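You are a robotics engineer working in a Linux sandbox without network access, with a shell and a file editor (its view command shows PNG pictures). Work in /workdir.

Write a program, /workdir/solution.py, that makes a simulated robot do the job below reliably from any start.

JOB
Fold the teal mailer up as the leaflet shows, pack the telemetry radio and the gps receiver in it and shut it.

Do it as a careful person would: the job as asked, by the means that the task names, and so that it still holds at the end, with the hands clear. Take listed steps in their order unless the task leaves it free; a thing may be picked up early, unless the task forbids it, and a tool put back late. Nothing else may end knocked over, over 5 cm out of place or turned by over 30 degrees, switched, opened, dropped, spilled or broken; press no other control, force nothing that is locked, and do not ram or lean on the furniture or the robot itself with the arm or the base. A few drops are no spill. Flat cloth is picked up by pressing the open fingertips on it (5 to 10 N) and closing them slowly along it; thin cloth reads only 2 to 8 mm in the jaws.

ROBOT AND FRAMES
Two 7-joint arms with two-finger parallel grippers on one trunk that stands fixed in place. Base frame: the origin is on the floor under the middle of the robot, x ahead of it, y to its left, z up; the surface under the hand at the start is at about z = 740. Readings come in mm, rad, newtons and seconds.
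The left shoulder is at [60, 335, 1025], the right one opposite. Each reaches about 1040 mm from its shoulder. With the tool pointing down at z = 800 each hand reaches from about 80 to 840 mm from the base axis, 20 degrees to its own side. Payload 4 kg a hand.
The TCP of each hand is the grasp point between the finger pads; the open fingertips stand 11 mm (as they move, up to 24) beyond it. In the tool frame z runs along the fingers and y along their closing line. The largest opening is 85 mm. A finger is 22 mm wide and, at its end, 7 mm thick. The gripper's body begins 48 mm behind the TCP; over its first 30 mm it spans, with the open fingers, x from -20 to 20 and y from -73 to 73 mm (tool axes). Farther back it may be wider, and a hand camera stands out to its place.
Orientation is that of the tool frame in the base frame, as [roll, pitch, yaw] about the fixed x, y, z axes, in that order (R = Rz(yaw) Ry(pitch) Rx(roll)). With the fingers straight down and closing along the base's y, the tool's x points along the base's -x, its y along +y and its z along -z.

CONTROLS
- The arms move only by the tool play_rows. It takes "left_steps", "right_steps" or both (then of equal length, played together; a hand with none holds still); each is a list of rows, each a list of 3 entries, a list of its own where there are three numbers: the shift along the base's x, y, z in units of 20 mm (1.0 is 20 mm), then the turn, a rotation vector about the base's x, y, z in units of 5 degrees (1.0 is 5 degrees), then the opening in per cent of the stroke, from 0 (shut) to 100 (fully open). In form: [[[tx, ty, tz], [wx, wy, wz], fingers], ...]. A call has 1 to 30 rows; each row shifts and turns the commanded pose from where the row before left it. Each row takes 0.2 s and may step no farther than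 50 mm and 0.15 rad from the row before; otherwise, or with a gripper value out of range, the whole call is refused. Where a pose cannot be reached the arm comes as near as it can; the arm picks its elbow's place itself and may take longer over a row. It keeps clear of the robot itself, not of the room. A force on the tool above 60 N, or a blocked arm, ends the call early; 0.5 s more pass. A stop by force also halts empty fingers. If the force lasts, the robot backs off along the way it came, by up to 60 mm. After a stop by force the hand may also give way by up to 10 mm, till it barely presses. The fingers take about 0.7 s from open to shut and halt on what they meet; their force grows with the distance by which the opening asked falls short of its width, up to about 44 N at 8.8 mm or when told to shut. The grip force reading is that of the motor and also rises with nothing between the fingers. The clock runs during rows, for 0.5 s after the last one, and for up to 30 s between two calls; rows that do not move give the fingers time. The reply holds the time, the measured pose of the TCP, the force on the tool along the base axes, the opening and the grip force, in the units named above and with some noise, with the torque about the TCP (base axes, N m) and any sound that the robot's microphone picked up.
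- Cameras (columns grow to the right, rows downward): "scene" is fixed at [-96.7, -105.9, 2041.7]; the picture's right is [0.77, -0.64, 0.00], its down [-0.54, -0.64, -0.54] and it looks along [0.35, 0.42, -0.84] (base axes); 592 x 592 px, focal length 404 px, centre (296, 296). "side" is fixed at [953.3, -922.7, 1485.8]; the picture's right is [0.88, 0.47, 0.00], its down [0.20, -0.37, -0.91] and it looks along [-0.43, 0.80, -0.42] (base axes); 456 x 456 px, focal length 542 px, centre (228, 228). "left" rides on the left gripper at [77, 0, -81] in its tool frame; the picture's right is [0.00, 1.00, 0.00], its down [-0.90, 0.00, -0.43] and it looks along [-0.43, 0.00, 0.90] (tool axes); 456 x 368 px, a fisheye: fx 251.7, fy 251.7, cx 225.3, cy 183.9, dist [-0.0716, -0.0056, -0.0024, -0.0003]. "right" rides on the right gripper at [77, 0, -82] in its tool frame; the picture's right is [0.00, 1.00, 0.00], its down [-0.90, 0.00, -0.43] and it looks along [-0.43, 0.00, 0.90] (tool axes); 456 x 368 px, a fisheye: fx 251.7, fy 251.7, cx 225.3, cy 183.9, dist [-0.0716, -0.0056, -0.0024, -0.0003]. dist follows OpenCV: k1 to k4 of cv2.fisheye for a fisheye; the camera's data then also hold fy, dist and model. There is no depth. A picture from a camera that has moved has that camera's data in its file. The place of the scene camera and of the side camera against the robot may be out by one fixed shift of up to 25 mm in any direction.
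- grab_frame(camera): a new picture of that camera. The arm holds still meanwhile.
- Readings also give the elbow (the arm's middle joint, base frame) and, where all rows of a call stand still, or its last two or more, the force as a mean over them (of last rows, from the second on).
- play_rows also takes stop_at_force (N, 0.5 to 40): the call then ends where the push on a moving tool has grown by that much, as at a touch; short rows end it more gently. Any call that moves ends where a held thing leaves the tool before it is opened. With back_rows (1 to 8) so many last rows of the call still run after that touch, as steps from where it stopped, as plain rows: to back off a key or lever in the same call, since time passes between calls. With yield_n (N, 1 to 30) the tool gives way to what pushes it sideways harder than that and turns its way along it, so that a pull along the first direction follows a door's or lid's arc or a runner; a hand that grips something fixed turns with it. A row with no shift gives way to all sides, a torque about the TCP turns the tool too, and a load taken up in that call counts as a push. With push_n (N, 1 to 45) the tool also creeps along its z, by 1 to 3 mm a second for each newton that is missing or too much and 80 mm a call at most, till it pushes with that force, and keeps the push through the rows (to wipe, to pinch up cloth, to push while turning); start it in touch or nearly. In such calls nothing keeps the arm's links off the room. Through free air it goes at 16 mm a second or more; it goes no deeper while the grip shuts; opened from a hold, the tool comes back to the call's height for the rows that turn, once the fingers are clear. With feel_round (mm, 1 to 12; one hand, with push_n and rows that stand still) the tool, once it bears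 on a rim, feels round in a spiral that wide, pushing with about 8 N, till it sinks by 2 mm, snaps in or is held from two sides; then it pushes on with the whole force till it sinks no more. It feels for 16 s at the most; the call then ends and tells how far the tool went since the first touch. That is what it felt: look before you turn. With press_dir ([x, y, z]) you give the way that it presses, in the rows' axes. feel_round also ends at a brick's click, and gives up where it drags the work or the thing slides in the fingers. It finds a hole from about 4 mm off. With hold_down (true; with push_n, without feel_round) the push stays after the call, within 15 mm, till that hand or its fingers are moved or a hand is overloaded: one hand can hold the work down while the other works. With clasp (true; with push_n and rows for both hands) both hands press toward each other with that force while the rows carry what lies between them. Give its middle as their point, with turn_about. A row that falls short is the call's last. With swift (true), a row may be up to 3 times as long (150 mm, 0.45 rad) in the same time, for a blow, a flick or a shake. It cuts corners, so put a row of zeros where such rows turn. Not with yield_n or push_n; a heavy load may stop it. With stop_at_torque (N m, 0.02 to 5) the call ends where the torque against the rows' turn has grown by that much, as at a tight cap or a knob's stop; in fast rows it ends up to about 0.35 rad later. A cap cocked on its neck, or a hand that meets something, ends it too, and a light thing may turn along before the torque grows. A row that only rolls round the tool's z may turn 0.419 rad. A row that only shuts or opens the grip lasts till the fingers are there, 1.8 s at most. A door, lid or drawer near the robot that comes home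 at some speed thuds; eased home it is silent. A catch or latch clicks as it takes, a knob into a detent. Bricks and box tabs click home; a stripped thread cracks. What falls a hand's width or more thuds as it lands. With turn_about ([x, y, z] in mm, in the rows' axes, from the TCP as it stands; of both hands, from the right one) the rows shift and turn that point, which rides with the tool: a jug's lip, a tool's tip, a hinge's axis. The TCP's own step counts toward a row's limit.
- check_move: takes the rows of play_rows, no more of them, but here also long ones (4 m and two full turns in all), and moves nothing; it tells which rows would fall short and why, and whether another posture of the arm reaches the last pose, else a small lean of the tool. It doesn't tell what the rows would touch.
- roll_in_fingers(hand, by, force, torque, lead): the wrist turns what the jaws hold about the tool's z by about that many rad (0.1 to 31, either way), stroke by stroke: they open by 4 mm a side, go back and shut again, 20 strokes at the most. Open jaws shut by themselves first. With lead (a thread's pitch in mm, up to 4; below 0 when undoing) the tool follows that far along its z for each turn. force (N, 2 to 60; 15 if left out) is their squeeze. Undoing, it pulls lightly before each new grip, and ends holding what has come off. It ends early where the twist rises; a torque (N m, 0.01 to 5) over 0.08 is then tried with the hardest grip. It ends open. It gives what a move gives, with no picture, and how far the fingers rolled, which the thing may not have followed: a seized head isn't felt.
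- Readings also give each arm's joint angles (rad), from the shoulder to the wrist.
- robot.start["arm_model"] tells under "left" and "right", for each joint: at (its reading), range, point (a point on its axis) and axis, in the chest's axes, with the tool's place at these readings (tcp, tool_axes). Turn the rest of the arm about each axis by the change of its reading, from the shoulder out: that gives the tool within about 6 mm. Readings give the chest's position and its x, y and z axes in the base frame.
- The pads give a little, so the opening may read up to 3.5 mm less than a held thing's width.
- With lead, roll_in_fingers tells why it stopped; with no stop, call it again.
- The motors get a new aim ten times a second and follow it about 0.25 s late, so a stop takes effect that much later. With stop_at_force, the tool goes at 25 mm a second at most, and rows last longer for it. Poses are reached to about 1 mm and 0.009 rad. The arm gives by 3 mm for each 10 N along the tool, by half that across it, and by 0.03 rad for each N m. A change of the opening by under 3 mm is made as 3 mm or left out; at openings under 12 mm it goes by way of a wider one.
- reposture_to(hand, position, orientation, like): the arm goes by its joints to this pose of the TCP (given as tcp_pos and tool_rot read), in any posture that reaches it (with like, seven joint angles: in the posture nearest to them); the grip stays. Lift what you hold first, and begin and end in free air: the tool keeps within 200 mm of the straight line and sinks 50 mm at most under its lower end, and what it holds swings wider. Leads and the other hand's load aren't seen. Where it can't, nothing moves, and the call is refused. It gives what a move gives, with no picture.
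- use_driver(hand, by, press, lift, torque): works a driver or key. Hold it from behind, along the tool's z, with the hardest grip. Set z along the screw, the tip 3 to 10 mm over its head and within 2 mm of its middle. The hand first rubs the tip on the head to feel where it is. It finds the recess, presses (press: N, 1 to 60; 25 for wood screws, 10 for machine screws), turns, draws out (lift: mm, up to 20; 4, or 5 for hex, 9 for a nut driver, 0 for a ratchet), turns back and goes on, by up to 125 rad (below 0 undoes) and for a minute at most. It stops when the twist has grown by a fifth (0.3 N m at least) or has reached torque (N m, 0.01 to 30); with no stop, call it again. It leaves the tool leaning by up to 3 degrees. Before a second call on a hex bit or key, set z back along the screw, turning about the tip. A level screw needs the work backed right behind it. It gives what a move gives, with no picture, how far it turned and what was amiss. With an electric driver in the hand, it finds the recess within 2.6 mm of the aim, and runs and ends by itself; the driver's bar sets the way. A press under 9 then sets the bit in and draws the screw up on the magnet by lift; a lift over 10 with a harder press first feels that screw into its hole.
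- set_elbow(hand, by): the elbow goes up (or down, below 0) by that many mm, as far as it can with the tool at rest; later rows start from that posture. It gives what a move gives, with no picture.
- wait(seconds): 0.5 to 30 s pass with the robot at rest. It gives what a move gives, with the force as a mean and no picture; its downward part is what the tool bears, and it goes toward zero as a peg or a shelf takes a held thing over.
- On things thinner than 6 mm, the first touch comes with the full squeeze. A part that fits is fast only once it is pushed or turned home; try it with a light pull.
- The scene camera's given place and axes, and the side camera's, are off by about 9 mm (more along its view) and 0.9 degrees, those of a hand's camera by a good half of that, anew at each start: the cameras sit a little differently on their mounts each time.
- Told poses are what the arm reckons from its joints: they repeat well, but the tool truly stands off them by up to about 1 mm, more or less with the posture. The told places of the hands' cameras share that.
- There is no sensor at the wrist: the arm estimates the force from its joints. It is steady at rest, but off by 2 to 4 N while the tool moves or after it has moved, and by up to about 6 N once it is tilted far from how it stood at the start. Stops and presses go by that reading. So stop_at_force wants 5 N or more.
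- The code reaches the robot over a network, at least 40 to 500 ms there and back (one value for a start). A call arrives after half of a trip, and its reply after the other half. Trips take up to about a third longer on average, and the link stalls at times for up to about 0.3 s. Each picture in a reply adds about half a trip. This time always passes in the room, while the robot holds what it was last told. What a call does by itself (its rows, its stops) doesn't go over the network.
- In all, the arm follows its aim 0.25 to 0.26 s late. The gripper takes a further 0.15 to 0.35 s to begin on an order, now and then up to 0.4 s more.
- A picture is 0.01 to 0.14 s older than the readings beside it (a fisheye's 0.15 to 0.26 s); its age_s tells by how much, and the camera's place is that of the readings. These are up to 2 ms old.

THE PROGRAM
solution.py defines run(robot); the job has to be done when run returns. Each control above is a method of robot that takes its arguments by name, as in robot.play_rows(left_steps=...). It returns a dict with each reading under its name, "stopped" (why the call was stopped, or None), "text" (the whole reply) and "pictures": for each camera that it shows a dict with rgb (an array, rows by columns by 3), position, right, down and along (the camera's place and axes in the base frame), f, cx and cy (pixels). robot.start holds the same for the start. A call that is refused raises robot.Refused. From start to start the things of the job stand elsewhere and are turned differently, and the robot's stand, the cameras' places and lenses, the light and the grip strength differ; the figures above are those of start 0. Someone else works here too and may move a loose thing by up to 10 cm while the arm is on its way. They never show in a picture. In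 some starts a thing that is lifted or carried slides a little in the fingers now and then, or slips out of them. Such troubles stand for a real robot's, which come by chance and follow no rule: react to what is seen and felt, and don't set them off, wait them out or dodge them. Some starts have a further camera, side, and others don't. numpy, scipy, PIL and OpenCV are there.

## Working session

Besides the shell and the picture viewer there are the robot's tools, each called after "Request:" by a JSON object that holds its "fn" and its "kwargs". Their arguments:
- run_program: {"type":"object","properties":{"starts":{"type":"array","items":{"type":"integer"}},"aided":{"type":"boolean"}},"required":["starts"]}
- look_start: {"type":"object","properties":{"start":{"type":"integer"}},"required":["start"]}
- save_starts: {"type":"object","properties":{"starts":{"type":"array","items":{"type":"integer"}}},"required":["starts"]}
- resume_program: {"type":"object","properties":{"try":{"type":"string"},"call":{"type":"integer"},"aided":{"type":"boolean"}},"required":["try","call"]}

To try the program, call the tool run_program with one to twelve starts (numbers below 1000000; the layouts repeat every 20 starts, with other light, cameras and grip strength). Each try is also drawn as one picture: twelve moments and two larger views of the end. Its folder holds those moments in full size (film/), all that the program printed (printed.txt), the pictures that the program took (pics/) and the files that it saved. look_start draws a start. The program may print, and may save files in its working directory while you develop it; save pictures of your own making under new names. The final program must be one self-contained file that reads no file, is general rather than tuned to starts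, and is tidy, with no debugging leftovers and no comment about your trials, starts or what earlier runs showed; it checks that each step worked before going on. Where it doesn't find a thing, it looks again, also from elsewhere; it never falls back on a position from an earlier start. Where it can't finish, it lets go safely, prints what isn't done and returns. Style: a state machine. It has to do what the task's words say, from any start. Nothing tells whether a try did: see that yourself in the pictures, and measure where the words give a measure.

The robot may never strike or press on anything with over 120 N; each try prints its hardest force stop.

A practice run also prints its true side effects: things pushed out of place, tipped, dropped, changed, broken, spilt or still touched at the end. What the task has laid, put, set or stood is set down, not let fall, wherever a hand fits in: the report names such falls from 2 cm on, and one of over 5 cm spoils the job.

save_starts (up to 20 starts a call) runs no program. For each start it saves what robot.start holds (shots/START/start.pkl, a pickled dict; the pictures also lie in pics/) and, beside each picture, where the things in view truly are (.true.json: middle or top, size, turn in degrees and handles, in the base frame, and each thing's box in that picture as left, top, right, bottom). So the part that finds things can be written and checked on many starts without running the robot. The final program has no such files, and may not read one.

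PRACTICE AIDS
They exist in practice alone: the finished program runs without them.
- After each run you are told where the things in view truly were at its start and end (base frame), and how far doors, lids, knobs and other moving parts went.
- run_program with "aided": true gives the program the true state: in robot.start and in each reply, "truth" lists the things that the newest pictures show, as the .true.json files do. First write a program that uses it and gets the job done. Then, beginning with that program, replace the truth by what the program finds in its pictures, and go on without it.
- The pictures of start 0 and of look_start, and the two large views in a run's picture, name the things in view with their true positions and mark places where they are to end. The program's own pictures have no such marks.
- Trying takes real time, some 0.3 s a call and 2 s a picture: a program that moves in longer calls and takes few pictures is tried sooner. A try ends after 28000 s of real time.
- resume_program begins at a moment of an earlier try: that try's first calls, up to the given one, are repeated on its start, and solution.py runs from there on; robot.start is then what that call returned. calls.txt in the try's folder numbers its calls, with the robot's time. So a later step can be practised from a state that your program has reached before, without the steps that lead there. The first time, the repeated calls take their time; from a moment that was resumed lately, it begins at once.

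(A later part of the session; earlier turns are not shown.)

Request:
{"fn": "run_program", "kwargs": {"starts": [210,211,212,213,214,215,216,217,218,219]}}

```text
start 210: the program ran to its end; ended at 1059 s after 495 calls; force stops 0; side effects: none; picture: runs/059_start210/film.png
truly, at the start (base frame, mm): teal mailer middle [403.0, 94.0, 741.0], turned 147.0 degrees; telemetry radio middle [481.0, 309.0, 748.0], turned -92.0 degrees; teal mailer inside top [401.0, 91.0, 743.0], turned 147.0 degrees; gps receiver middle [413.0, -278.0, 748.0], turned -87.0 degrees; teal mailer left back ear middle [451.0, -34.0, 741.0], turned to 0.0 degrees (shut 90.0, open 0.0); teal mailer left inner wall middle [558.0, -5.0, 741.0], turned to 0.0 degrees (shut 90.0, open 0.0); teal mailer left lid wing middle [397.0, -99.0, 741.0], turned to 0.0 degrees (shut 90.0, open 0.0); teal mailer left wall top middle [531.0, 13.0, 741.0], turned to 0.0 degrees (shut 90.0, open 0.0); teal mailer front wall middle [448.0, 164.0, 741.0], turned to 0.0 degrees (shut 90.0, open 0.0); teal mailer left outer wall middle [503.0, 31.0, 741.0], turned to -0.0 degrees (shut 90.0, open 0.0); teal mailer right front ear middle [356.0, 222.0, 741.0], turned to -0.0 degrees (shut 90.0, open 0.0); teal mailer left front ear middle [539.0, 105.0, 741.0], turned to -0.0 degrees (shut 90.0, open 0.0); teal mailer lid middle [314.0, -45.0, 741.0], turned to -0.0 degrees (shut 90.0, open 0.0); teal mailer back wall middle [358.0, 24.0, 741.0], turned to -0.0 degrees (shut 90.0, open 0.0); teal mailer tuck flap middle [272.0, -111.0, 741.0], turned to -0.0 degrees (shut 90.0, open 0.0); teal mailer right outer wall middle [304.0, 158.0, 741.0], turned to -0.0 degrees (shut 90.0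, open 0.0)
truly, at the end (base frame, mm): teal mailer middle [512.0, 5.0, 741.0], turned -95.0 degrees; telemetry radio middle [509.0, 26.0, 751.0], turned -151.0 degrees; teal mailer inside top [516.0, 4.0, 743.0], turned -95.0 degrees; gps receiver middle [522.0, -23.0, 751.0], turned -100.0 degrees; teal mailer right wall top middle [504.0, -80.0, 800.0], turned to 91.5 degrees (shut 90.0, open 0.0); teal mailer left wall top middle [519.0, 90.0, 801.0], turned to 87.4 degrees (shut 90.0, open 0.0); teal mailer right outer wall middle [504.0, -84.0, 771.0], turned to 89.5 degrees (shut 90.0, open 0.0); teal mailer left outer wall middle [519.0, 93.0, 771.0], turned to 89.5 degrees (shut 90.0, open 0.0); teal mailer right back ear middle [533.0, -83.0, 769.0], turned to 89.5 degrees (shut 90.0, open 0.0); teal mailer right lid wing middle [506.0, -67.0, 777.0], turned to 103.3 degrees (shut 90.0, open 0.0); teal mailer right inner wall middle [504.0, -76.0, 771.0], turned to 87.8 degrees (shut 90.0, open 0.0); teal mailer left back ear middle [549.0, 87.0, 769.0], turned to 89.5 degrees (shut 90.0, open 0.0); teal mailer left lid wing middle [519.0, 77.0, 777.0], turned to 100.9 degrees (shut 90.0, open 0.0); teal mailer left inner wall middle [519.0, 86.0, 772.0], turned to 91.9 degrees (shut 90.0, open 0.0); teal mailer right front ear middle [473.0, -77.0, 770.0], turned to 89.5 degrees (shut 90.0, open 0.0); teal mailer left front ear middle [489.0, 92.0, 770.0], turned to 89.5 degrees (shut 90.0, open 0.0)
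truly, parts that move: teal mailer left back ear turns from 90 (shut) to 0 (open) degrees: 0 at the start, -17.6 to 161.8 on the way, 89.5 at the end; teal mailer left inner wall turns from 90 (shut) to 0 (open) degrees: 0 at the start, 0 to 131 on the way, 91.9 at the end; teal mailer left lid wing turns from 90 (shut) to 0 (open) degrees: 0 at the start, 0 to 172 on the way, 100.9 at the end; teal mailer left wall top turns from 90 (shut) to 0 (open) degrees: 0 at the start, 0 to 91.8 on the way, 87.4 at the end; teal mailer front wall turns from 90 (shut) to 0 (open) degrees: 0 at the start, 0 to 144.5 on the way, 89.4 at the end; teal mailer left outer wall turns from 90 (shut) to 0 (open) degrees: -0 at the start, -0.1 to 90.7 on the way, 89.5 at the end; teal mailer right front ear turns from 90 (shut) to 0 (open) degrees: -0 at the start, -22.6 to 165.3 on the way, 89.5 at the end; teal mailer left front ear turns from 90 (shut) to 0 (open) degrees: -0 at the start, -22.6 to 160 on the way, 89.5 at the end
survey
park gps receiver
slide
slide
slide
slide
slide
bend tuck
raise lid
slide
bend front
raise front
bend inner right
bend inner left
fold ears left
right walls left
roll wall left
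fold ears right
roll wall right
pack telemetry radio
  the telemetry radio is not where it was
check
survey
pack telemetry radio
  the telemetry radio is not where it was
check
survey
pack telemetry radio
  the telemetry radio is not where it was
check
survey
pack telemetry radio
  the telemetry radio is not where it was
check
survey
pack telemetry radio
pack gps receiver
fold first wing
fold wing and tuck
shut lid
press lid
The mailer is folded, packed and shut.

start 211: the program ran to its end; ended at 870 s after 403 calls; force stops 0; side effects: none; picture: runs/059_start211/film.png
truly, at the start (base frame, mm): teal mailer middle [532.0, -214.0, 741.0], turned -34.0 degrees; telemetry radio middle [455.0, 177.0, 748.0], turned 117.0 degrees; teal mailer inside top [534.0, -211.0, 743.0], turned -34.0 degrees; gps receiver middle [597.0, -456.0, 748.0], turned -39.0 degrees; teal mailer right front ear middle [576.0, -343.0, 741.0], turned to -0.0 degrees (shut 90.0, open 0.0); teal mailer left inner wall middle [380.0, -112.0, 741.0], turned to 0.0 degrees (shut 90.0, open 0.0); teal mailer left back ear middle [487.0, -85.0, 741.0], turned to 0.0 degrees (shut 90.0, open 0.0); teal mailer left wall top middle [406.0, -130.0, 741.0], turned to 0.0 degrees (shut 90.0, open 0.0); teal mailer left lid wing middle [542.0, -21.0, 741.0], turned to 0.0 degrees (shut 90.0, open 0.0); teal mailer right inner wall middle [684.0, -316.0, 741.0], turned to 0.0 degrees (shut 90.0, open 0.0); teal mailer left outer wall middle [434.0, -148.0, 741.0], turned to -0.0 degrees (shut 90.0, open 0.0); teal mailer front wall middle [486.0, -283.0, 741.0], turned to 0.0 degrees (shut 90.0, open 0.0); teal mailer right wall top middle [657.0, -298.0, 741.0], turned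 to 0.0 degrees (shut 90.0, open 0.0); teal mailer right outer wall middle [630.0, -280.0, 741.0], turned to -0.0 degrees (shut 90.0, open 0.0); teal mailer left front ear middle [396.0, -222.0, 741.0], turned to -0.0 degrees (shut 90.0, open 0.0); teal mailer back wall middle [578.0, -145.0, 741.0], turned to -0.0 degrees (shut 90.0, open 0.0)
truly, at the end (base frame, mm): teal mailer middle [522.0, 5.0, 741.0], turned -93.0 degrees; telemetry radio middle [528.0, 34.0, 751.0], turned 32.0 degrees; teal mailer inside top [526.0, 4.0, 743.0], turned -93.0 degrees; gps receiver middle [535.0, -23.0, 751.0], turned -36.0 degrees; teal mailer left wall top middle [527.0, 90.0, 801.0], turned to 87.7 degrees (shut 90.0, open 0.0); teal mailer right wall top middle [518.0, -80.0, 800.0], turned to 91.2 degrees (shut 90.0, open 0.0); teal mailer left outer wall middle [527.0, 93.0, 771.0], turned to 89.5 degrees (shut 90.0, open 0.0); teal mailer right outer wall middle [518.0, -84.0, 771.0], turned to 89.5 degrees (shut 90.0, open 0.0); teal mailer left back ear middle [557.0, 88.0, 769.0], turned to 89.5 degrees (shut 90.0, open 0.0); teal mailer left lid wing middle [527.0, 78.0, 777.0], turned to 100.6 degrees (shut 90.0, open 0.0); teal mailer right back ear middle [548.0, -82.0, 769.0], turned to 89.5 degrees (shut 90.0, open 0.0); teal mailer left inner wall middle [527.0, 86.0, 772.0], turned to 91.6 degrees (shut 90.0, open 0.0); teal mailer right lid wing middle [520.0, -67.0, 778.0], turned to 103.3 degrees (shut 90.0, open 0.0); teal mailer right inner wall middle [518.0, -77.0, 771.0], turned to 88.1 degrees (shut 90.0, open 0.0); teal mailer left front ear middle [496.0, 91.0, 770.0], turned to 89.5 degrees (shut 90.0, open 0.0); teal mailer lid middle [523.0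, 5.0, 799.0], turned to 91.1 degrees (shut 90.0, open 0.0)
truly, parts that move: teal mailer right front ear turns from 90 (shut) to 0 (open) degrees: -0 at the start, -18 to 166.5 on the way, 89.5 at the end; teal mailer left inner wall turns from 90 (shut) to 0 (open) degrees: 0 at the start, 0 to 133.8 on the way, 91.6 at the end; teal mailer left back ear turns from 90 (shut) to 0 (open) degrees: 0 at the start, -19.6 to 160.4 on the way, 89.5 at the end; teal mailer left wall top turns from 90 (shut) to 0 (open) degrees: 0 at the start, 0 to 91.6 on the way, 87.7 at the end; teal mailer left lid wing turns from 90 (shut) to 0 (open) degrees: 0 at the start, 0 to 172 on the way, 100.6 at the end; teal mailer right inner wall turns from 90 (shut) to 0 (open) degrees: 0 at the start, 0 to 135 on the way, 88.1 at the end; teal mailer left outer wall turns from 90 (shut) to 0 (open) degrees: -0 at the start, -0.1 to 90.7 on the way, 89.5 at the end; teal mailer front wall turns from 90 (shut) to 0 (open) degrees: 0 at the start, 0 to 142.9 on the way, 89.4 at the end
survey
park telemetry radio
slide
slide
bend tuck
raise lid
slide
bend front
raise front
bend inner right
bend inner left
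fold ears left
right walls left
roll wall left
fold ears right
roll wall right
pack telemetry radio
pack gps receiver
  the gps receiver has slipped out of the fingers
check
survey
pack gps receiver
fold first wing
fold wing and tuck
shut lid
press lid
The mailer is folded, packed and shut.

start 212: the program ran to its end; ended at 860 s after 362 calls; force stops 0; side effects: none; picture: runs/059_start212/film.png
truly, at the start (base frame, mm): teal mailer middle [429.0, 70.0, 741.0], turned -72.0 degrees; telemetry radio middle [549.0, 310.0, 748.0], turned 161.0 degrees; teal mailer inside top [433.0, 71.0, 743.0], turned -72.0 degrees; gps receiver middle [694.0, -41.0, 748.0], turned -33.0 degrees; teal mailer right inner wall middle [485.0, -104.0, 741.0], turned to 0.0 degrees (shut 90.0, open 0.0); teal mailer right wall top middle [475.0, -73.0, 741.0], turned to 0.0 degrees (shut 90.0, open 0.0); teal mailer right outer wall middle [465.0, -42.0, 741.0], turned to -0.0 degrees (shut 90.0, open 0.0); teal mailer right back ear middle [541.0, -8.0, 741.0], turned to 0.0 degrees (shut 90.0, open 0.0); teal mailer right front ear middle [384.0, -58.0, 741.0], turned to -0.0 degrees (shut 90.0, open 0.0); teal mailer right lid wing middle [617.0, 27.0, 741.0], turned to 0.0 degrees (shut 90.0, open 0.0); teal mailer left inner wall middle [374.0, 245.0, 741.0], turned to 0.0 degrees (shut 90.0, open 0.0); teal mailer left wall top middle [383.0, 214.0, 741.0], turned to 0.0 degrees (shut 90.0, open 0.0); teal mailer left back ear middle [474.0, 199.0, 741.0], turned to 0.0 degrees (shut 90.0, open 0.0); teal mailer left outer wall middle [393.0, 183.0, 741.0], turned to -0.0 degrees (shut 90.0, open 0.0); teal mailer back wall middle [509.0, 96.0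, 741.0], turned to -0.0 degrees (shut 90.0, open 0.0); teal mailer left lid wing middle [557.0, 215.0, 741.0], turned to 0.0 degrees (shut 90.0, open 0.0)
truly, at the end (base frame, mm): teal mailer middle [507.0, 5.0, 741.0], turned -92.0 degrees; telemetry radio middle [510.0, 34.0, 751.0], turned 33.0 degrees; teal mailer inside top [511.0, 5.0, 743.0], turned -92.0 degrees; gps receiver middle [519.0, -23.0, 751.0], turned -34.0 degrees; teal mailer right wall top middle [504.0, -80.0, 800.0], turned to 92.0 degrees (shut 90.0, open 0.0); teal mailer left wall top middle [509.0, 90.0, 801.0], turned to 88.1 degrees (shut 90.0, open 0.0); teal mailer right outer wall middle [504.0, -84.0, 771.0], turned to 89.5 degrees (shut 90.0, open 0.0); teal mailer left outer wall middle [510.0, 93.0, 771.0], turned to 89.5 degrees (shut 90.0, open 0.0); teal mailer right back ear middle [534.0, -81.0, 769.0], turned to 89.5 degrees (shut 90.0, open 0.0); teal mailer left back ear middle [539.0, 89.0, 769.0], turned to 89.5 degrees (shut 90.0, open 0.0); teal mailer right lid wing middle [505.0, -67.0, 777.0], turned to 103.3 degrees (shut 90.0, open 0.0); teal mailer left lid wing middle [510.0, 78.0, 777.0], turned to 100.9 degrees (shut 90.0, open 0.0); teal mailer right inner wall middle [504.0, -77.0, 771.0], turned to 87.3 degrees (shut 90.0, open 0.0); teal mailer left inner wall middle [509.0, 86.0, 772.0], turned to 91.2 degrees (shut 90.0, open 0.0); teal mailer right front ear middle [474.0, -79.0, 770.0], turned to 89.5 degrees (shut 90.0, open 0.0); teal mailer left front ear middle [479.0, 91.0, 770.0], turned to 89.5 degrees (shut 90.0, open 0.0)
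truly, parts that move: teal mailer right inner wall turns from 90 (shut) to 0 (open) degrees: 0 at the start, 0 to 133.5 on the way, 87.3 at the end; teal mailer right wall top turns from 90 (shut) to 0 (open) degrees: 0 at the start, 0 to 93.4 on the way, 92 at the end; teal mailer right outer wall turns from 90 (shut) to 0 (open) degrees: -0 at the start, -0 to 90.6 on the way, 89.5 at the end; teal mailer right back ear turns from 90 (shut) to 0 (open) degrees: 0 at the start, -18.1 to 163.7 on the way, 89.5 at the end; teal mailer right front ear turns from 90 (shut) to 0 (open) degrees: -0 at the start, -18.5 to 167.2 on the way, 89.5 at the end; teal mailer right lid wing turns from 90 (shut) to 0 (open) degrees: 0 at the start, -20.1 to 172 on the way, 103.3 at the end; teal mailer left inner wall turns from 90 (shut) to 0 (open) degrees: 0 at the start, 0 to 132.1 on the way, 91.2 at the end; teal mailer left wall top turns from 90 (shut) to 0 (open) degrees: 0 at the start, 0 to 92.3 on the way, 88.1 at the end
survey
park gps receiver
slide
bend tuck
raise lid
slide
bend front
raise front
bend inner right
bend inner left
fold ears left
right walls left
roll wall left
fold ears right
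roll wall right
pack telemetry radio
pack gps receiver
fold first wing
fold wing and tuck
shut lid
press lid
The mailer is folded, packed and shut.

start 213: the program ran to its end; ended at 922 s after 428 calls; force stops 1, the hardest at 127 N; side effects: none; picture: runs/059_start213/film.png
truly, at the start (base frame, mm): teal mailer middle [537.0, -39.0, 741.0], turned -115.0 degrees; telemetry radio middle [473.0, 221.0, 748.0], turned 11.0 degrees; teal mailer inside top [541.0, -41.0, 743.0], turned -115.0 degrees; gps receiver middle [551.0, -268.0, 748.0], turned -102.0 degrees; teal mailer right inner wall middle [460.0, -205.0, 741.0], turned to 0.0 degrees (shut 90.0, open 0.0); teal mailer right wall top middle [474.0, -176.0, 741.0], turned to 0.0 degrees (shut 90.0, open 0.0); teal mailer right outer wall middle [488.0, -146.0, 741.0], turned to -0.0 degrees (shut 90.0, open 0.0); teal mailer right back ear middle [566.0, -173.0, 741.0], turned to 0.0 degrees (shut 90.0, open 0.0); teal mailer left front ear middle [509.0, 94.0, 741.0], turned to -0.0 degrees (shut 90.0, open 0.0); teal mailer right front ear middle [417.0, -103.0, 741.0], turned to -0.0 degrees (shut 90.0, open 0.0); teal mailer right lid wing middle [646.0, -199.0, 741.0], turned to 0.0 degrees (shut 90.0, open 0.0); teal mailer front wall middle [462.0, -4.0, 741.0], turned to 0.0 degrees (shut 90.0, open 0.0); teal mailer left wall top middle [601.0, 97.0, 741.0], turned to 0.0 degrees (shut 90.0, open 0.0); teal mailer left outer wall middle [587.0, 67.0, 741.0], turned to -0.0 degrees (shut 90.0, open 0.0); teal mailer left inner wall middle [615.0, 127.0, 741.0], turned to 0.0 degrees (shut 90.0, open 0.0); teal mailer back wall middle [613.0, -75.0, 741.0],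 turned to -0.0 degrees (shut 90.0, open 0.0)
truly, at the end (base frame, mm): teal mailer middle [520.0, 7.0, 741.0], turned -94.0 degrees; telemetry radio middle [527.0, 35.0, 751.0], turned 31.0 degrees; gps receiver middle [529.0, -21.0, 751.0], turned -88.0 degrees; teal mailer left wall top middle [526.0, 92.0, 801.0], turned to 87.5 degrees (shut 90.0, open 0.0); teal mailer right wall top middle [514.0, -78.0, 800.0], turned to 90.8 degrees (shut 90.0, open 0.0); teal mailer left outer wall middle [526.0, 95.0, 771.0], turned to 89.5 degrees (shut 90.0, open 0.0); teal mailer right outer wall middle [514.0, -81.0, 771.0], turned to 89.5 degrees (shut 90.0, open 0.0); teal mailer left lid wing middle [526.0, 80.0, 777.0], turned to 100.7 degrees (shut 90.0, open 0.0); teal mailer left inner wall middle [526.0, 88.0, 772.0], turned to 91.8 degrees (shut 90.0, open 0.0); teal mailer right back ear middle [544.0, -80.0, 769.0], turned to 89.5 degrees (shut 90.0, open 0.0); teal mailer right lid wing middle [516.0, -65.0, 777.0], turned to 103.3 degrees (shut 90.0, open 0.0); teal mailer right inner wall middle [515.0, -74.0, 771.0], turned to 88.5 degrees (shut 90.0, open 0.0); teal mailer left front ear middle [495.0, 94.0, 770.0], turned to 89.5 degrees (shut 90.0, open 0.0); teal mailer right front ear middle [484.0, -76.0, 770.0], turned to 89.6 degrees (shut 90.0, open 0.0); teal mailer lid middle [521.0, 7.0, 798.0], turned to 91.3 degrees (shut 90.0, open 0.0); teal mailer back wall middle [573.0, 3.0, 771.0], turned to 91.2 degrees (shut 90.0, open 0.0)
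truly, parts that move: teal mailer right inner wall turns from 90 (shut) to 0 (open) degrees: 0 at the start, 0 to 134.2 on the way, 88.5 at the end; teal mailer right wall top turns from 90 (shut) to 0 (open) degrees: 0 at the start, 0 to 92.2 on the way, 90.8 at the end; teal mailer right outer wall turns from 90 (shut) to 0 (open) degrees: -0 at the start, -0 to 90.6 on the way, 89.5 at the end; teal mailer right back ear turns from 90 (shut) to 0 (open) degrees: 0 at the start, -19.2 to 162.4 on the way, 89.5 at the end; teal mailer left front ear turns from 90 (shut) to 0 (open) degrees: -0 at the start, -19.4 to 161.7 on the way, 89.5 at the end; teal mailer right front ear turns from 90 (shut) to 0 (open) degrees: -0 at the start, -19.4 to 168.4 on the way, 89.6 at the end; teal mailer right lid wing turns from 90 (shut) to 0 (open) degrees: 0 at the start, -17.8 to 172 on the way, 103.3 at the end; teal mailer front wall turns from 90 (shut) to 0 (open) degrees: 0 at the start, 0 to 143.3 on the way, 89.2 at the end
survey
park gps receiver
park telemetry radio
  the telemetry radio has slipped out of the fingers
check
survey
park telemetry radio
slide
bend tuck
raise lid
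slide
  stopped in row 3 (left hand): the force on the tool passed its limit at 127 N (the readings are from after the stop); the commanded pose is now the measured one
check
slide
bend front
raise front
bend inner right
bend inner left
fold ears left
right walls left
roll wall left
fold ears right
roll wall right
pack telemetry radio
pack gps receiver
fold first wing
fold wing and tuck
shut lid
press lid
The mailer is folded, packed and shut.

start 214: the program ran to its end; ended at 936 s after 457 calls; force stops 1, the hardest at 60 N; side effects: none; picture: runs/059_start214/film.png
truly, at the start (base frame, mm): teal mailer middle [570.0, -25.0, 741.0], turned -132.0 degrees; telemetry radio middle [525.0, 203.0, 748.0], turned -58.0 degrees; teal mailer inside top [573.0, -28.0, 743.0], turned -132.0 degrees; gps receiver middle [625.0, -354.0, 748.0], turned 137.0 degrees; teal mailer right inner wall middle [448.0, -162.0, 741.0], turned to 0.0 degrees (shut 90.0, open 0.0); teal mailer right back ear middle [559.0, -161.0, 741.0], turned to 0.0 degrees (shut 90.0, open 0.0); teal mailer right wall top middle [470.0, -138.0, 741.0], turned to 0.0 degrees (shut 90.0, open 0.0); teal mailer right outer wall middle [492.0, -113.0, 741.0], turned to -0.0 degrees (shut 90.0, open 0.0); teal mailer left front ear middle [581.0, 111.0, 741.0], turned to -0.0 degrees (shut 90.0, open 0.0); teal mailer right lid wing middle [628.0, -209.0, 741.0], turned to 0.0 degrees (shut 90.0, open 0.0); teal mailer front wall middle [508.0, 30.0, 741.0], turned to 0.0 degrees (shut 90.0, open 0.0); teal mailer right front ear middle [437.0, -51.0, 741.0], turned to -0.0 degrees (shut 90.0, open 0.0); teal mailer back wall middle [633.0, -81.0, 741.0], turned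 to -0.0 degrees (shut 90.0, open 0.0); teal mailer left outer wall middle [649.0, 63.0, 741.0], turned to -0.0 degrees (shut 90.0, open 0.0); teal mailer left wall top middle [671.0, 88.0, 741.0], turned to 0.0 degrees (shut 90.0, open 0.0); teal mailer left inner wall middle [692.0, 112.0, 741.0], turned to 0.0 degrees (shut 90.0, open 0.0)
truly, at the end (base frame, mm): teal mailer middle [591.0, -127.0, 795.0], turned -83.0 degrees; telemetry radio middle [667.0, 136.0, 748.0], turned -118.0 degrees; teal mailer inside top [592.0, -127.0, 791.0], turned -83.0 degrees; gps receiver middle [625.0, -354.0, 748.0], turned 137.0 degrees; teal mailer right front ear middle [630.0, -208.0, 826.0], turned to 89.5 degrees (shut 90.0, open 0.0); teal mailer right wall top middle [660.0, -204.0, 795.0], turned to 91.1 degrees (shut 90.0, open 0.0); teal mailer right outer wall middle [631.0, -211.0, 795.0], turned to 89.5 degrees (shut 90.0, open 0.0); teal mailer right inner wall middle [631.0, -204.0, 795.0], turned to 88.2 degrees (shut 90.0, open 0.0); teal mailer right lid wing middle [712.0, -211.0, 757.0], turned to -4.5 degrees (shut 90.0, open 0.0); teal mailer right back ear middle [629.0, -208.0, 765.0], turned to 89.5 degrees (shut 90.0, open 0.0); teal mailer front wall middle [620.0, -124.0, 850.0], turned to 89.6 degrees (shut 90.0, open 0.0); teal mailer tuck flap middle [767.0, -105.0, 792.0], turned to 19.2 degrees (shut 90.0, open 0.0); teal mailer lid middle [698.0, -113.0, 759.0], turned to 19.4 degrees (shut 90.0, open 0.0); teal mailer back wall middle [620.0, -124.0, 741.0], turned to 90.1 degrees (shut 90.0, open 0.0); teal mailer left front ear middle [608.0, -39.0, 826.0], turned to 89.5 degrees (shut 90.0, open 0.0); teal mailer left wall top middle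 [638.0, -35.0, 795.0], turned to 92.8 degrees (shut 90.0, open 0.0)
truly, parts that move: teal mailer right inner wall turns from 90 (shut) to 0 (open) degrees: 0 at the start, 0 to 134.6 on the way, 88.2 at the end; teal mailer right back ear turns from 90 (shut) to 0 (open) degrees: 0 at the start, -21.2 to 161.8 on the way, 89.5 at the end; teal mailer right wall top turns from 90 (shut) to 0 (open) degrees: 0 at the start, 0 to 92.4 on the way, 91.1 at the end; teal mailer right outer wall turns from 90 (shut) to 0 (open) degrees: -0 at the start, -0 to 90.6 on the way, 89.5 at the end; teal mailer left front ear turns from 90 (shut) to 0 (open) degrees: -0 at the start, -18.1 to 162.2 on the way, 89.5 at the end; teal mailer right lid wing turns from 90 (shut) to 0 (open) degrees: 0 at the start, -18.6 to 0.2 on the way, -4.5 at the end; teal mailer front wall turns from 90 (shut) to 0 (open) degrees: 0 at the start, -0.1 to 142.9 on the way, 89.6 at the end; teal mailer right front ear turns from 90 (shut) to 0 (open) degrees: -0 at the start, -18.1 to 167.3 on the way, 89.5 at the end
survey
park telemetry radio
slide
slide
bend tuck
raise lid
slide
bend front
raise front
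bend inner right
bend inner left
fold ears left
right walls left
roll wall left
fold ears right
roll wall right
pack telemetry radio
  the telemetry radio does not lie still
check
slide
pack telemetry radio
  stopped in row 23 (left hand): the force on the tool passed its limit at 60 N (the readings are from after the stop); the commanded pose is now the measured one
check
slide
slide
pack telemetry radio
  the mailer is not seen where and as it should be
check
  the mailer is not seen where and as it should be
survey
park telemetry radio
park telemetry radio
  the mailer is not seen where and as it should be
check
  the mailer is not seen where and as it should be
survey
  a pose is out of reach
survey
  a pose is out of reach
survey
  a pose is out of reach
survey
  a pose is out of reach
survey
  a pose is out of reach
survey
  a pose is out of reach
"survey" keeps failing. Not done: packing the telemetry radio, packing the gps receiver, shutting the lid.

start 215: the program ran to its end; ended at 811 s after 370 calls; force stops 0; side effects: none; picture: runs/059_start215/film.png
truly, at the start (base frame, mm): teal mailer middle [502.0, -68.0, 741.0], turned -69.0 degrees; telemetry radio middle [581.0, 179.0, 748.0], turned -18.0 degrees; teal mailer inside top [506.0, -67.0, 743.0], turned -69.0 degrees; gps receiver middle [528.0, -351.0, 748.0], turned 69.0 degrees; teal mailer left back ear middle [539.0, 63.0, 741.0], turned to 0.0 degrees (shut 90.0, open 0.0); teal mailer left inner wall middle [436.0, 103.0, 741.0], turned to 0.0 degrees (shut 90.0, open 0.0); teal mailer left wall top middle [448.0, 72.0, 741.0], turned to 0.0 degrees (shut 90.0, open 0.0); teal mailer left lid wing middle [621.0, 83.0, 741.0], turned to 0.0 degrees (shut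 90.0, open 0.0); teal mailer left outer wall middle [459.0, 42.0, 741.0], turned to -0.0 degrees (shut 90.0, open 0.0); teal mailer back wall middle [580.0, -38.0, 741.0], turned to -0.0 degrees (shut 90.0, open 0.0); teal mailer right inner wall middle [568.0, -239.0, 741.0], turned to 0.0 degrees (shut 90.0, open 0.0); teal mailer left front ear middle [386.0, 4.0, 741.0], turned to -0.0 degrees (shut 90.0, open 0.0); teal mailer lid middle [656.0, -9.0, 741.0], turned to -0.0 degrees (shut 90.0, open 0.0); teal mailer right wall top middle [556.0, -209.0, 741.0], turned to 0.0 degrees (shut 90.0, open 0.0); teal mailer right front ear middle [464.0, -199.0, 741.0], turned to -0.0 degrees (shut 90.0, open 0.0); teal mailer right outer wall middle [544.0, -178.0, 741.0], turned to -0.0 degrees (shut 90.0, open 0.0)
truly, at the end (base frame, mm): teal mailer middle [512.0, 6.0, 741.0], turned -94.0 degrees; telemetry radio middle [510.0, 26.0, 751.0], turned -150.0 degrees; teal mailer inside top [516.0, 6.0, 743.0], turned -94.0 degrees; gps receiver middle [523.0, -21.0, 751.0], turned 74.0 degrees; teal mailer left wall top middle [518.0, 91.0, 801.0], turned to 88.0 degrees (shut 90.0, open 0.0); teal mailer right wall top middle [505.0, -79.0, 800.0], turned to 90.9 degrees (shut 90.0, open 0.0); teal mailer left outer wall middle [518.0, 95.0, 771.0], turned to 89.5 degrees (shut 90.0, open 0.0); teal mailer right outer wall middle [505.0, -82.0, 771.0], turned to 89.5 degrees (shut 90.0, open 0.0); teal mailer left back ear middle [548.0, 89.0, 769.0], turned to 89.5 degrees (shut 90.0, open 0.0); teal mailer right back ear middle [535.0, -81.0, 769.0], turned to 89.5 degrees (shut 90.0, open 0.0); teal mailer left lid wing middle [518.0, 79.0, 777.0], turned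 to 100.5 degrees (shut 90.0, open 0.0); teal mailer left inner wall middle [518.0, 87.0, 772.0], turned to 91.3 degrees (shut 90.0, open 0.0); teal mailer right lid wing middle [507.0, -66.0, 777.0], turned to 103.3 degrees (shut 90.0, open 0.0); teal mailer right inner wall middle [505.0, -75.0, 771.0], turned to 88.4 degrees (shut 90.0, open 0.0); teal mailer left front ear middle [488.0, 94.0, 770.0], turned to 89.5 degrees (shut 90.0, open 0.0); teal mailer right front ear middle [474.0, -76.0, 770.0], turned to 89.5 degrees (shut 90.0, open 0.0)
truly, parts that move: teal mailer left back ear turns from 90 (shut) to 0 (open) degrees: 0 at the start, -17 to 161.7 on the way, 89.5 at the end; teal mailer left inner wall turns from 90 (shut) to 0 (open) degrees: 0 at the start, 0 to 132.4 on the way, 91.3 at the end; teal mailer left wall top turns from 90 (shut) to 0 (open) degrees: 0 at the start, 0 to 92.2 on the way, 88 at the end; teal mailer left lid wing turns from 90 (shut) to 0 (open) degrees: 0 at the start, 0 to 172 on the way, 100.5 at the end; teal mailer left outer wall turns from 90 (shut) to 0 (open) degrees: -0 at the start, -0.1 to 90.5 on the way, 89.5 at the end; teal mailer back wall turns from 90 (shut) to 0 (open) degrees: -0 at the start, -0 to 143.9 on the way, 91 at the end; teal mailer right inner wall turns from 90 (shut) to 0 (open) degrees: 0 at the start, 0 to 136.1 on the way, 88.4 at the end; teal mailer left front ear turns from 90 (shut) to 0 (open) degrees: -0 at the start, -18.9 to 162.1 on the way, 89.5 at the end
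survey
park telemetry radio
slide
slide
bend tuck
raise lid
slide
bend front
raise front
bend inner right
bend inner left
fold ears left
right walls left
roll wall left
fold ears right
roll wall right
pack telemetry radio
pack gps receiver
fold first wing
fold wing and tuck
shut lid
press lid
The mailer is folded, packed and shut.

start 216: the program ran to its end; ended at 825 s after 399 calls; force stops 0; side effects: none; picture: runs/059_start216/film.png
truly, at the start (base frame, mm): teal mailer middle [566.0, -51.0, 741.0], turned -152.0 degrees; telemetry radio middle [714.0, 232.0, 748.0], turned 149.0 degrees; teal mailer inside top [568.0, -55.0, 743.0], turned -152.0 degrees; gps receiver middle [458.0, -308.0, 748.0], turned -27.0 degrees; teal mailer right back ear middle [510.0, -175.0, 741.0], turned to 0.0 degrees (shut 90.0, open 0.0); teal mailer right lid wing middle [558.0, -244.0, 741.0], turned to 0.0 degrees (shut 90.0, open 0.0); teal mailer right wall top middle [434.0, -123.0, 741.0], turned to 0.0 degrees (shut 90.0, open 0.0); teal mailer right outer wall middle [462.0, -107.0, 741.0], turned to -0.0 degrees (shut 90.0, open 0.0); teal mailer right inner wall middle [405.0, -138.0, 741.0], turned to 0.0 degrees (shut 90.0, open 0.0); teal mailer back wall middle [606.0, -125.0, 741.0], turned to -0.0 degrees (shut 90.0, open 0.0); teal mailer lid middle [645.0, -197.0, 741.0], turned to -0.0 degrees (shut 90.0, open 0.0); teal mailer tuck flap middle [682.0, -265.0, 741.0], turned to -0.0 degrees (shut 90.0, open 0.0); teal mailer right front ear middle [432.0, -31.0, 741.0], turned to -0.0 degrees (shut 90.0, open 0.0); teal mailer front wall middle [527.0, 22.0, 741.0], turned to 0.0 degrees (shut 90.0, open 0.0); teal mailer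 left lid wing middle [732.0, -150.0, 741.0], turned to 0.0 degrees (shut 90.0, open 0.0); teal mailer left back ear middle [701.0, -72.0, 741.0], turned to 0.0 degrees (shut 90.0, open 0.0)
truly, at the end (base frame, mm): teal mailer middle [522.0, 5.0, 741.0], turned -94.0 degrees; telemetry radio middle [530.0, 34.0, 751.0], turned 30.0 degrees; teal mailer inside top [526.0, 5.0, 743.0], turned -94.0 degrees; gps receiver middle [531.0, -22.0, 751.0], turned 6.0 degrees; teal mailer left wall top middle [528.0, 90.0, 801.0], turned to 88.3 degrees (shut 90.0, open 0.0); teal mailer right wall top middle [515.0, -80.0, 800.0], turned to 91.3 degrees (shut 90.0, open 0.0); teal mailer left outer wall middle [528.0, 93.0, 771.0], turned to 89.5 degrees (shut 90.0, open 0.0); teal mailer right outer wall middle [515.0, -83.0, 771.0], turned to 89.5 degrees (shut 90.0, open 0.0); teal mailer left back ear middle [558.0, 88.0, 769.0], turned to 89.5 degrees (shut 90.0, open 0.0); teal mailer left lid wing middle [528.0, 78.0, 777.0], turned to 100.4 degrees (shut 90.0, open 0.0); teal mailer left inner wall middle [528.0, 86.0, 772.0], turned to 91.0 degrees (shut 90.0, open 0.0); teal mailer right back ear middle [545.0, -82.0, 769.0], turned to 89.5 degrees (shut 90.0, open 0.0); teal mailer right lid wing middle [517.0, -67.0, 777.0], turned to 103.3 degrees (shut 90.0, open 0.0); teal mailer right inner wall middle [516.0, -76.0, 771.0], turned to 88.1 degrees (shut 90.0, open 0.0); teal mailer left front ear middle [498.0, 92.0, 770.0], turned to 89.5 degrees (shut 90.0, open 0.0); teal mailer right front ear middle [485.0, -77.0, 770.0], turned to 89.5 degrees (shut 90.0, open 0.0)
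truly, parts that move: teal mailer right back ear turns from 90 (shut) to 0 (open) degrees: 0 at the start, -18.4 to 161.8 on the way, 89.5 at the end; teal mailer right lid wing turns from 90 (shut) to 0 (open) degrees: 0 at the start, -19.3 to 172 on the way, 103.3 at the end; teal mailer right wall top turns from 90 (shut) to 0 (open) degrees: 0 at the start, 0 to 92.5 on the way, 91.3 at the end; teal mailer right outer wall turns from 90 (shut) to 0 (open) degrees: -0 at the start, -0 to 90.6 on the way, 89.5 at the end; teal mailer right inner wall turns from 90 (shut) to 0 (open) degrees: 0 at the start, 0 to 136.3 on the way, 88.1 at the end; teal mailer back wall turns from 90 (shut) to 0 (open) degrees: -0 at the start, -0 to 144.5 on the way, 91.3 at the end; teal mailer lid turns from 90 (shut) to 0 (open) degrees: -0 at the start, -0.3 to 91.3 on the way, 91.3 at the end; teal mailer tuck flap turns from 90 (shut) to 0 (open) degrees: -0 at the start, -0 to 107.7 on the way, 88.3 at the end
survey
park gps receiver
slide
slide
slide
bend tuck
raise lid
slide
bend front
raise front
bend inner right
bend inner left
fold ears left
right walls left
roll wall left
fold ears right
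roll wall right
park telemetry radio
pack telemetry radio
pack gps receiver
fold first wing
fold wing and tuck
shut lid
press lid
The mailer is folded, packed and shut.

start 217: the program ran to its end; ended at 954 s after 423 calls; force stops 0; side effects: none; picture: runs/059_start217/film.png
truly, at the start (base frame, mm): teal mailer middle [579.0, 80.0, 741.0], turned 159.0 degrees; telemetry radio middle [491.0, 299.0, 748.0], turned -59.0 degrees; teal mailer inside top [578.0, 76.0, 743.0], turned 159.0 degrees; gps receiver middle [608.0, -242.0, 748.0], turned -126.0 degrees; teal mailer tuck flap middle [494.0, -148.0, 741.0], turned to -0.0 degrees (shut 90.0, open 0.0); teal mailer right lid wing middle [429.0, -41.0, 741.0], turned to 0.0 degrees (shut 90.0, open 0.0); teal mailer lid middle [521.0, -75.0, 741.0], turned to -0.0 degrees (shut 90.0, open 0.0); teal mailer right front ear middle [506.0, 195.0, 741.0], turned to -0.0 degrees (shut 90.0, open 0.0); teal mailer right wall top middle [438.0, 133.0, 741.0], turned to 0.0 degrees (shut 90.0, open 0.0); teal mailer right back ear middle [449.0, 41.0, 741.0], turned to 0.0 degrees (shut 90.0, open 0.0); teal mailer right inner wall middle [408.0, 144.0, 741.0], turned to 0.0 degrees (shut 90.0, open 0.0); teal mailer back wall middle [550.0, 2.0, 741.0], turned to -0.0 degrees (shut 90.0, open 0.0); teal mailer right outer wall middle [469.0, 122.0, 741.0], turned to -0.0 degrees (shut 90.0, open 0.0); teal mailer left lid wing middle [613.0, -110.0, 741.0], turned to 0.0 degrees (shut 90.0, open 0.0); teal mailer front wall middle [608.0, 158.0, 741.0], turned to 0.0 degrees (shut 90.0, open 0.0); teal mailer left back ear middle [652.0, -35.0, 741.0], turned to 0.0 degrees (shut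 90.0, open 0.0)
truly, at the end (base frame, mm): teal mailer middle [507.0, 9.0, 741.0], turned -94.0 degrees; telemetry radio middle [501.0, 28.0, 751.0], turned -149.0 degrees; gps receiver middle [518.0, -19.0, 751.0], turned -149.0 degrees; teal mailer right wall top middle [500.0, -76.0, 800.0], turned to 92.0 degrees (shut 90.0, open 0.0); teal mailer left wall top middle [513.0, 94.0, 801.0], turned to 87.8 degrees (shut 90.0, open 0.0); teal mailer right outer wall middle [500.0, -80.0, 771.0], turned to 89.5 degrees (shut 90.0, open 0.0); teal mailer left outer wall middle [513.0, 97.0, 771.0], turned to 89.5 degrees (shut 90.0, open 0.0); teal mailer right back ear middle [530.0, -79.0, 769.0], turned to 89.5 degrees (shut 90.0, open 0.0); teal mailer right lid wing middle [502.0, -63.0, 777.0], turned to 103.3 degrees (shut 90.0, open 0.0); teal mailer right inner wall middle [500.0, -72.0, 771.0], turned to 87.3 degrees (shut 90.0, open 0.0); teal mailer left lid wing middle [513.0, 81.0, 777.0], turned to 100.8 degrees (shut 90.0, open 0.0); teal mailer left inner wall middle [513.0, 90.0, 772.0], turned to 91.5 degrees (shut 90.0, open 0.0); teal mailer right front ear middle [469.0, -74.0, 770.0], turned to 89.5 degrees (shut 90.0, open 0.0); teal mailer left front ear middle [483.0, 96.0, 770.0], turned to 89.5 degrees (shut 90.0, open 0.0); teal mailer lid middle [507.0, 9.0, 799.0], turned to 91.1 degrees (shut 90.0, open 0.0); teal mailer back wall middle [560.0, 4.0, 771.0], turned to 91.1 degrees (shut 90.0, open 0.0)
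truly, parts that move: teal mailer tuck flap turns from 90 (shut) to 0 (open) degrees: -0 at the start, -0 to 115.7 on the way, 88.5 at the end; teal mailer right lid wing turns from 90 (shut) to 0 (open) degrees: 0 at the start, -20.3 to 172 on the way, 103.3 at the end; teal mailer lid turns from 90 (shut) to 0 (open) degrees: -0 at the start, -0.2 to 91.1 on the way, 91.1 at the end; teal mailer right front ear turns from 90 (shut) to 0 (open) degrees: -0 at the start, -18.1 to 166.2 on the way, 89.5 at the end; teal mailer right wall top turns from 90 (shut) to 0 (open) degrees: 0 at the start, 0 to 93.2 on the way, 92 at the end; teal mailer right back ear turns from 90 (shut) to 0 (open) degrees: 0 at the start, -21.2 to 164.9 on the way, 89.5 at the end; teal mailer right inner wall turns from 90 (shut) to 0 (open) degrees: 0 at the start, 0 to 135.5 on the way, 87.3 at the end; teal mailer back wall turns from 90 (shut) to 0 (open) degrees: -0 at the start, -0 to 145.6 on the way, 91.1 at the end
survey
park telemetry radio
park gps receiver
slide
slide
slide
slide
slide
slide
bend tuck
raise lid
slide
bend front
raise front
bend inner right
bend inner left
fold ears left
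right walls left
roll wall left
fold ears right
roll wall right
pack telemetry radio
pack gps receiver
fold first wing
fold wing and tuck
shut lid
press lid
The mailer is folded, packed and shut.

start 218: the program ran to its end; ended at 933 s after 384 calls; force stops 0; side effects: none; picture: runs/059_start218/film.png
truly, at the start (base frame, mm): teal mailer middle [336.0, 109.0, 741.0], turned -67.0 degrees; telemetry radio middle [403.0, 397.0, 748.0], turned 40.0 degrees; teal mailer inside top [339.0, 111.0, 743.0], turned -67.0 degrees; gps receiver middle [549.0, -101.0, 748.0], turned 52.0 degrees; teal mailer right outer wall middle [382.0, 0.0, 741.0], turned to -0.0 degrees (shut 90.0, open 0.0); teal mailer right wall top middle [395.0, -30.0, 741.0], turned to 0.0 degrees (shut 90.0, open 0.0); teal mailer right inner wall middle [407.0, -59.0, 741.0], turned to 0.0 degrees (shut 90.0, open 0.0); teal mailer right front ear middle [303.0, -23.0, 741.0], turned to -0.0 degrees (shut 90.0, open 0.0); teal mailer right back ear middle [454.0, 41.0, 741.0], turned to 0.0 degrees (shut 90.0, open 0.0); teal mailer front wall middle [259.0, 76.0, 741.0], turned to 0.0 degrees (shut 90.0, open 0.0); teal mailer back wall middle [413.0, 142.0, 741.0], turned to -0.0 degrees (shut 90.0, open 0.0); teal mailer right lid wing middle [527.0, 83.0, 741.0], turned to 0.0 degrees (shut 90.0, open 0.0); teal mailer lid middle [488.0, 174.0, 741.0], turned to -0.0 degrees (shut 90.0, open 0.0); teal mailer left outer wall middle [289.0, 218.0, 741.0], turned to -0.0 degrees (shut 90.0, open 0.0); teal mailer left front ear middle [217.0, 177.0, 741.0], turned to -0.0 degrees (shut 90.0, open 0.0); teal mailer left back ear middle [368.0, 241.0, 741.0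], turned to 0.0 degrees (shut 90.0, open 0.0)
truly, at the end (base frame, mm): teal mailer middle [515.0, 4.0, 741.0], turned -95.0 degrees; telemetry radio middle [521.0, 32.0, 751.0], turned 29.0 degrees; teal mailer inside top [519.0, 4.0, 743.0], turned -95.0 degrees; gps receiver middle [526.0, -23.0, 751.0], turned 46.0 degrees; teal mailer right wall top middle [507.0, -81.0, 800.0], turned to 91.2 degrees (shut 90.0, open 0.0); teal mailer left wall top middle [522.0, 89.0, 801.0], turned to 88.8 degrees (shut 90.0, open 0.0); teal mailer right outer wall middle [507.0, -84.0, 771.0], turned to 89.5 degrees (shut 90.0, open 0.0); teal mailer left outer wall middle [523.0, 93.0, 771.0], turned to 89.5 degrees (shut 90.0, open 0.0); teal mailer right back ear middle [537.0, -83.0, 769.0], turned to 89.5 degrees (shut 90.0, open 0.0); teal mailer left back ear middle [552.0, 86.0, 769.0], turned to 89.5 degrees (shut 90.0, open 0.0); teal mailer right lid wing middle [509.0, -67.0, 777.0], turned to 103.3 degrees (shut 90.0, open 0.0); teal mailer left lid wing middle [522.0, 77.0, 777.0], turned to 100.9 degrees (shut 90.0, open 0.0); teal mailer right inner wall middle [507.0, -77.0, 771.0], turned to 88.1 degrees (shut 90.0, open 0.0); teal mailer left inner wall middle [522.0, 85.0, 772.0], turned to 90.5 degrees (shut 90.0, open 0.0); teal mailer right front ear middle [477.0, -78.0, 770.0], turned to 89.5 degrees (shut 90.0, open 0.0); teal mailer left front ear middle [492.0, 92.0, 770.0], turned to 89.5 degrees (shut 90.0, open 0.0)
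truly, parts that move: teal mailer right outer wall turns from 90 (shut) to 0 (open) degrees: -0 at the start, -0 to 90.6 on the way, 89.5 at the end; teal mailer right wall top turns from 90 (shut) to 0 (open) degrees: 0 at the start, 0 to 92.5 on the way, 91.2 at the end; teal mailer right inner wall turns from 90 (shut) to 0 (open) degrees: 0 at the start, 0 to 134.7 on the way, 88.1 at the end; teal mailer right front ear turns from 90 (shut) to 0 (open) degrees: -0 at the start, -20.7 to 164.9 on the way, 89.5 at the end; teal mailer right back ear turns from 90 (shut) to 0 (open) degrees: 0 at the start, -16.5 to 167.6 on the way, 89.5 at the end; teal mailer front wall turns from 90 (shut) to 0 (open) degrees: 0 at the start, 0 to 143.8 on the way, 89.4 at the end; teal mailer back wall turns from 90 (shut) to 0 (open) degrees: -0 at the start, -0 to 143.7 on the way, 91 at the end; teal mailer right lid wing turns from 90 (shut) to 0 (open) degrees: 0 at the start, -19.7 to 172 on the way, 103.3 at the end
survey
park gps receiver
slide
slide
bend tuck
raise lid
slide
bend front
raise front
bend inner right
bend inner left
fold ears left
right walls left
roll wall left
fold ears right
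roll wall right
park telemetry radio
pack telemetry radio
pack gps receiver
fold first wing
fold wing and tuck
shut lid
press lid
The mailer is folded, packed and shut.

start 219: the program ran to its end; ended at 826 s after 375 calls; force stops 0; side effects: none; picture: runs/059_start219/film.png
truly, at the start (base frame, mm): teal mailer middle [379.0, 11.0, 741.0], turned -97.0 degrees; telemetry radio middle [421.0, 246.0, 748.0], turned -126.0 degrees; teal mailer inside top [383.0, 10.0, 743.0], turned -97.0 degrees; gps receiver middle [548.0, -337.0, 748.0], turned -169.0 degrees; teal mailer left back ear middle [474.0, 108.0, 741.0], turned to 0.0 degrees (shut 90.0, open 0.0); teal mailer left lid wing middle [556.0, 87.0, 741.0], turned to 0.0 degrees (shut 90.0, open 0.0); teal mailer left inner wall middle [402.0, 192.0, 741.0], turned to 0.0 degrees (shut 90.0, open 0.0); teal mailer left wall top middle [398.0, 160.0, 741.0], turned to 0.0 degrees (shut 90.0, open 0.0); teal mailer left outer wall middle [394.0, 128.0, 741.0], turned to -0.0 degrees (shut 90.0, open 0.0); teal mailer back wall middle [462.0, 0.0, 741.0], turned to -0.0 degrees (shut 90.0, open 0.0); teal mailer lid middle [543.0, -10.0, 741.0], turned to -0.0 degrees (shut 90.0, open 0.0); teal mailer right lid wing middle [531.0, -108.0, 741.0], turned to 0.0 degrees (shut 90.0, open 0.0); teal mailer left front ear middle [311.0, 129.0, 741.0], turned to -0.0 degrees (shut 90.0, open 0.0); teal mailer tuck flap middle [621.0, -20.0, 741.0], turned to -0.0 degrees (shut 90.0, open 0.0); teal mailer right back ear middle [447.0, -108.0, 741.0], turned to 0.0 degrees (shut 90.0, open 0.0); teal mailer right inner wall middle [356.0, -171.0, 741.0], turned to 0.0 degrees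 (shut 90.0, open 0.0)
truly, at the end (base frame, mm): teal mailer middle [517.0, 11.0, 741.0], turned -95.0 degrees; telemetry radio middle [513.0, 33.0, 751.0], turned -149.0 degrees; teal mailer inside top [521.0, 11.0, 743.0], turned -95.0 degrees; gps receiver middle [529.0, -15.0, 751.0], turned -164.0 degrees; teal mailer right wall top middle [510.0, -74.0, 800.0], turned to 90.9 degrees (shut 90.0, open 0.0); teal mailer left wall top middle [524.0, 96.0, 801.0], turned to 87.2 degrees (shut 90.0, open 0.0); teal mailer right outer wall middle [510.0, -77.0, 771.0], turned to 89.5 degrees (shut 90.0, open 0.0); teal mailer left outer wall middle [524.0, 99.0, 771.0], turned to 89.5 degrees (shut 90.0, open 0.0); teal mailer right back ear middle [540.0, -76.0, 769.0], turned to 89.5 degrees (shut 90.0, open 0.0); teal mailer left back ear middle [553.0, 94.0, 769.0], turned to 89.5 degrees (shut 90.0, open 0.0); teal mailer right lid wing middle [512.0, -61.0, 777.0], turned to 103.3 degrees (shut 90.0, open 0.0); teal mailer right inner wall middle [511.0, -70.0, 771.0], turned to 88.4 degrees (shut 90.0, open 0.0); teal mailer left lid wing middle [524.0, 84.0, 777.0], turned to 101.0 degrees (shut 90.0, open 0.0); teal mailer left inner wall middle [523.0, 92.0, 772.0], turned to 92.1 degrees (shut 90.0, open 0.0); teal mailer right front ear middle [480.0, -71.0, 770.0], turned to 89.5 degrees (shut 90.0, open 0.0); teal mailer left front ear middle [493.0, 98.0, 770.0], turned to 89.5 degrees (shut 90.0, open 0.0)
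truly, parts that move: teal mailer left back ear turns from 90 (shut) to 0 (open) degrees: 0 at the start, -20.8 to 161 on the way, 89.5 at the end; teal mailer left lid wing turns from 90 (shut) to 0 (open) degrees: 0 at the start, 0 to 172 on the way, 101 at the end; teal mailer left inner wall turns from 90 (shut) to 0 (open) degrees: 0 at the start, 0 to 130.9 on the way, 92.1 at the end; teal mailer left wall top turns from 90 (shut) to 0 (open) degrees: 0 at the start, -0.1 to 91.5 on the way, 87.2 at the end; teal mailer left outer wall turns from 90 (shut) to 0 (open) degrees: -0 at the start, -0.1 to 90.8 on the way, 89.5 at the end; teal mailer back wall turns from 90 (shut) to 0 (open) degrees: -0 at the start, -0 to 145.4 on the way, 91 at the end; teal mailer lid turns from 90 (shut) to 0 (open) degrees: -0 at the start, -0.6 to 91.5 on the way, 91.5 at the end; teal mailer right lid wing turns from 90 (shut) to 0 (open) degrees: 0 at the start, -18 to 172 on the way, 103.3 at the end
survey
park telemetry radio
slide
bend tuck
raise lid
slide
bend front
raise front
bend inner right
bend inner left
fold ears left
right walls left
roll wall left
fold ears right
roll wall right
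park telemetry radio
pack telemetry radio
pack gps receiver
fold first wing
fold wing and tuck
shut lid
press lid
The mailer is folded, packed and shut.
```

```bash
cd /workdir; for s in 210 213 214; do echo $s $(ls runs/059_start$s/pics/*.png | xargs -n1 basename | sed 's/.png//;s/_right/r/;s/_left/l/' | tr '\n' ' ' | cut -c1-900); done; cat runs/059_start214/pics/$(ls runs/059_start214/pics | grep json | tail -1) | tr -d ' \n' | cut -c1-500; grep -n -i 'stop' runs/059_start21[34]/calls.txt | head
```

```text
210 000l 000r 000_scene 000_side 007r 008l 011r 012l 014r 015l 018r 020r 023r 027l 029l 032l 037r 048r 050l 061r 062l 073r 074l 084r 085l 096r 097l 106r 107l 125r 126l 148r 149l 159r 160l 174r 176l 193r 194l 208r 210l 224r 225l 249l 251r 252l 273r 274l 298r 300l 319r 321r 322l 344r 345l 348l 352r 353l 359r 360l 363r 364l 366r 367l 369r 370l 373l 377r 378l 384r 385l 388r 389l 391r 392l 394r 395l 398l 402r 403l 409r 410l 412r 413l 415r 417l 419r 420l 423l 427r 428l 434r 435l 437r 438l 440r 441l 444r 445l 448l 457r 458l 461r 471r 472l 489l 491r 492l 522r 524r 525l 543r 544l 550r 551l
213 000l 000r 000_scene 000_side 007r 008l 010r 011l 014r 015l 017r 020r 022r 026l 028l 031l 037r 048r 049l 053l 063r 064l 072r 073l 075r 076l 079r 080l 082r 084r 087r 090l 093l 095l 100l 110r 111l 122r 123l 141r 142l 162r 163l 177r 178l 187r 188l 203r 204l 221r 222l 236r 237l 251r 252l 276l 278r 279l 299r 300l 325r 326l 346r 348r 349l 370r 371l 374l 384r 385l 388r 398r 399l 415l 418r 419l 449r 451r 452l 470r 471l 477r 478l
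214 000l 000r 000_scene 000_side 007r 008l 011r 012l 014r 015l 018r 021r 023r 027l 029l 032l 037l 039l 051r 052l 064r 065l 075r 076l 097r 098l 121r 122l 132r 133l 148r 149l 167r 168l 183r 184l 198r 199l 223l 225r 226l 247r 248l 274r 275l 294r 296r 297l 319r 320l 323l 325l 327l 330l 332l 336r 337l 346r 347l 351l 360r 361l 371r 372l 380r 381l 384l 386l 388l 398r 399l 401r 402l 408r 409l 411r 412l 414r 415l 418r 419l 422l 431r 432l 435l 437l 439l 449r 450l 452r 453l 459r 460l 462r 463l 465r 466l 473r 474l 482r 483l 490r 491l 498r 499l 508r 509l
{"position":[381.9,385.5,1142.7],"right":[-0.5706,0.8212,-0.0002],"down":[0.7412,0.5151,0.4304],"along":[0.3536,0.2456,-0.9026],"f":251.7,"cx":225.3,"cy":183.9,"fy":251.7,"dist":[-0.0716,-0.0056,-0.0024,-0.0003],"model":"fisheye","age_s":0.162}
```

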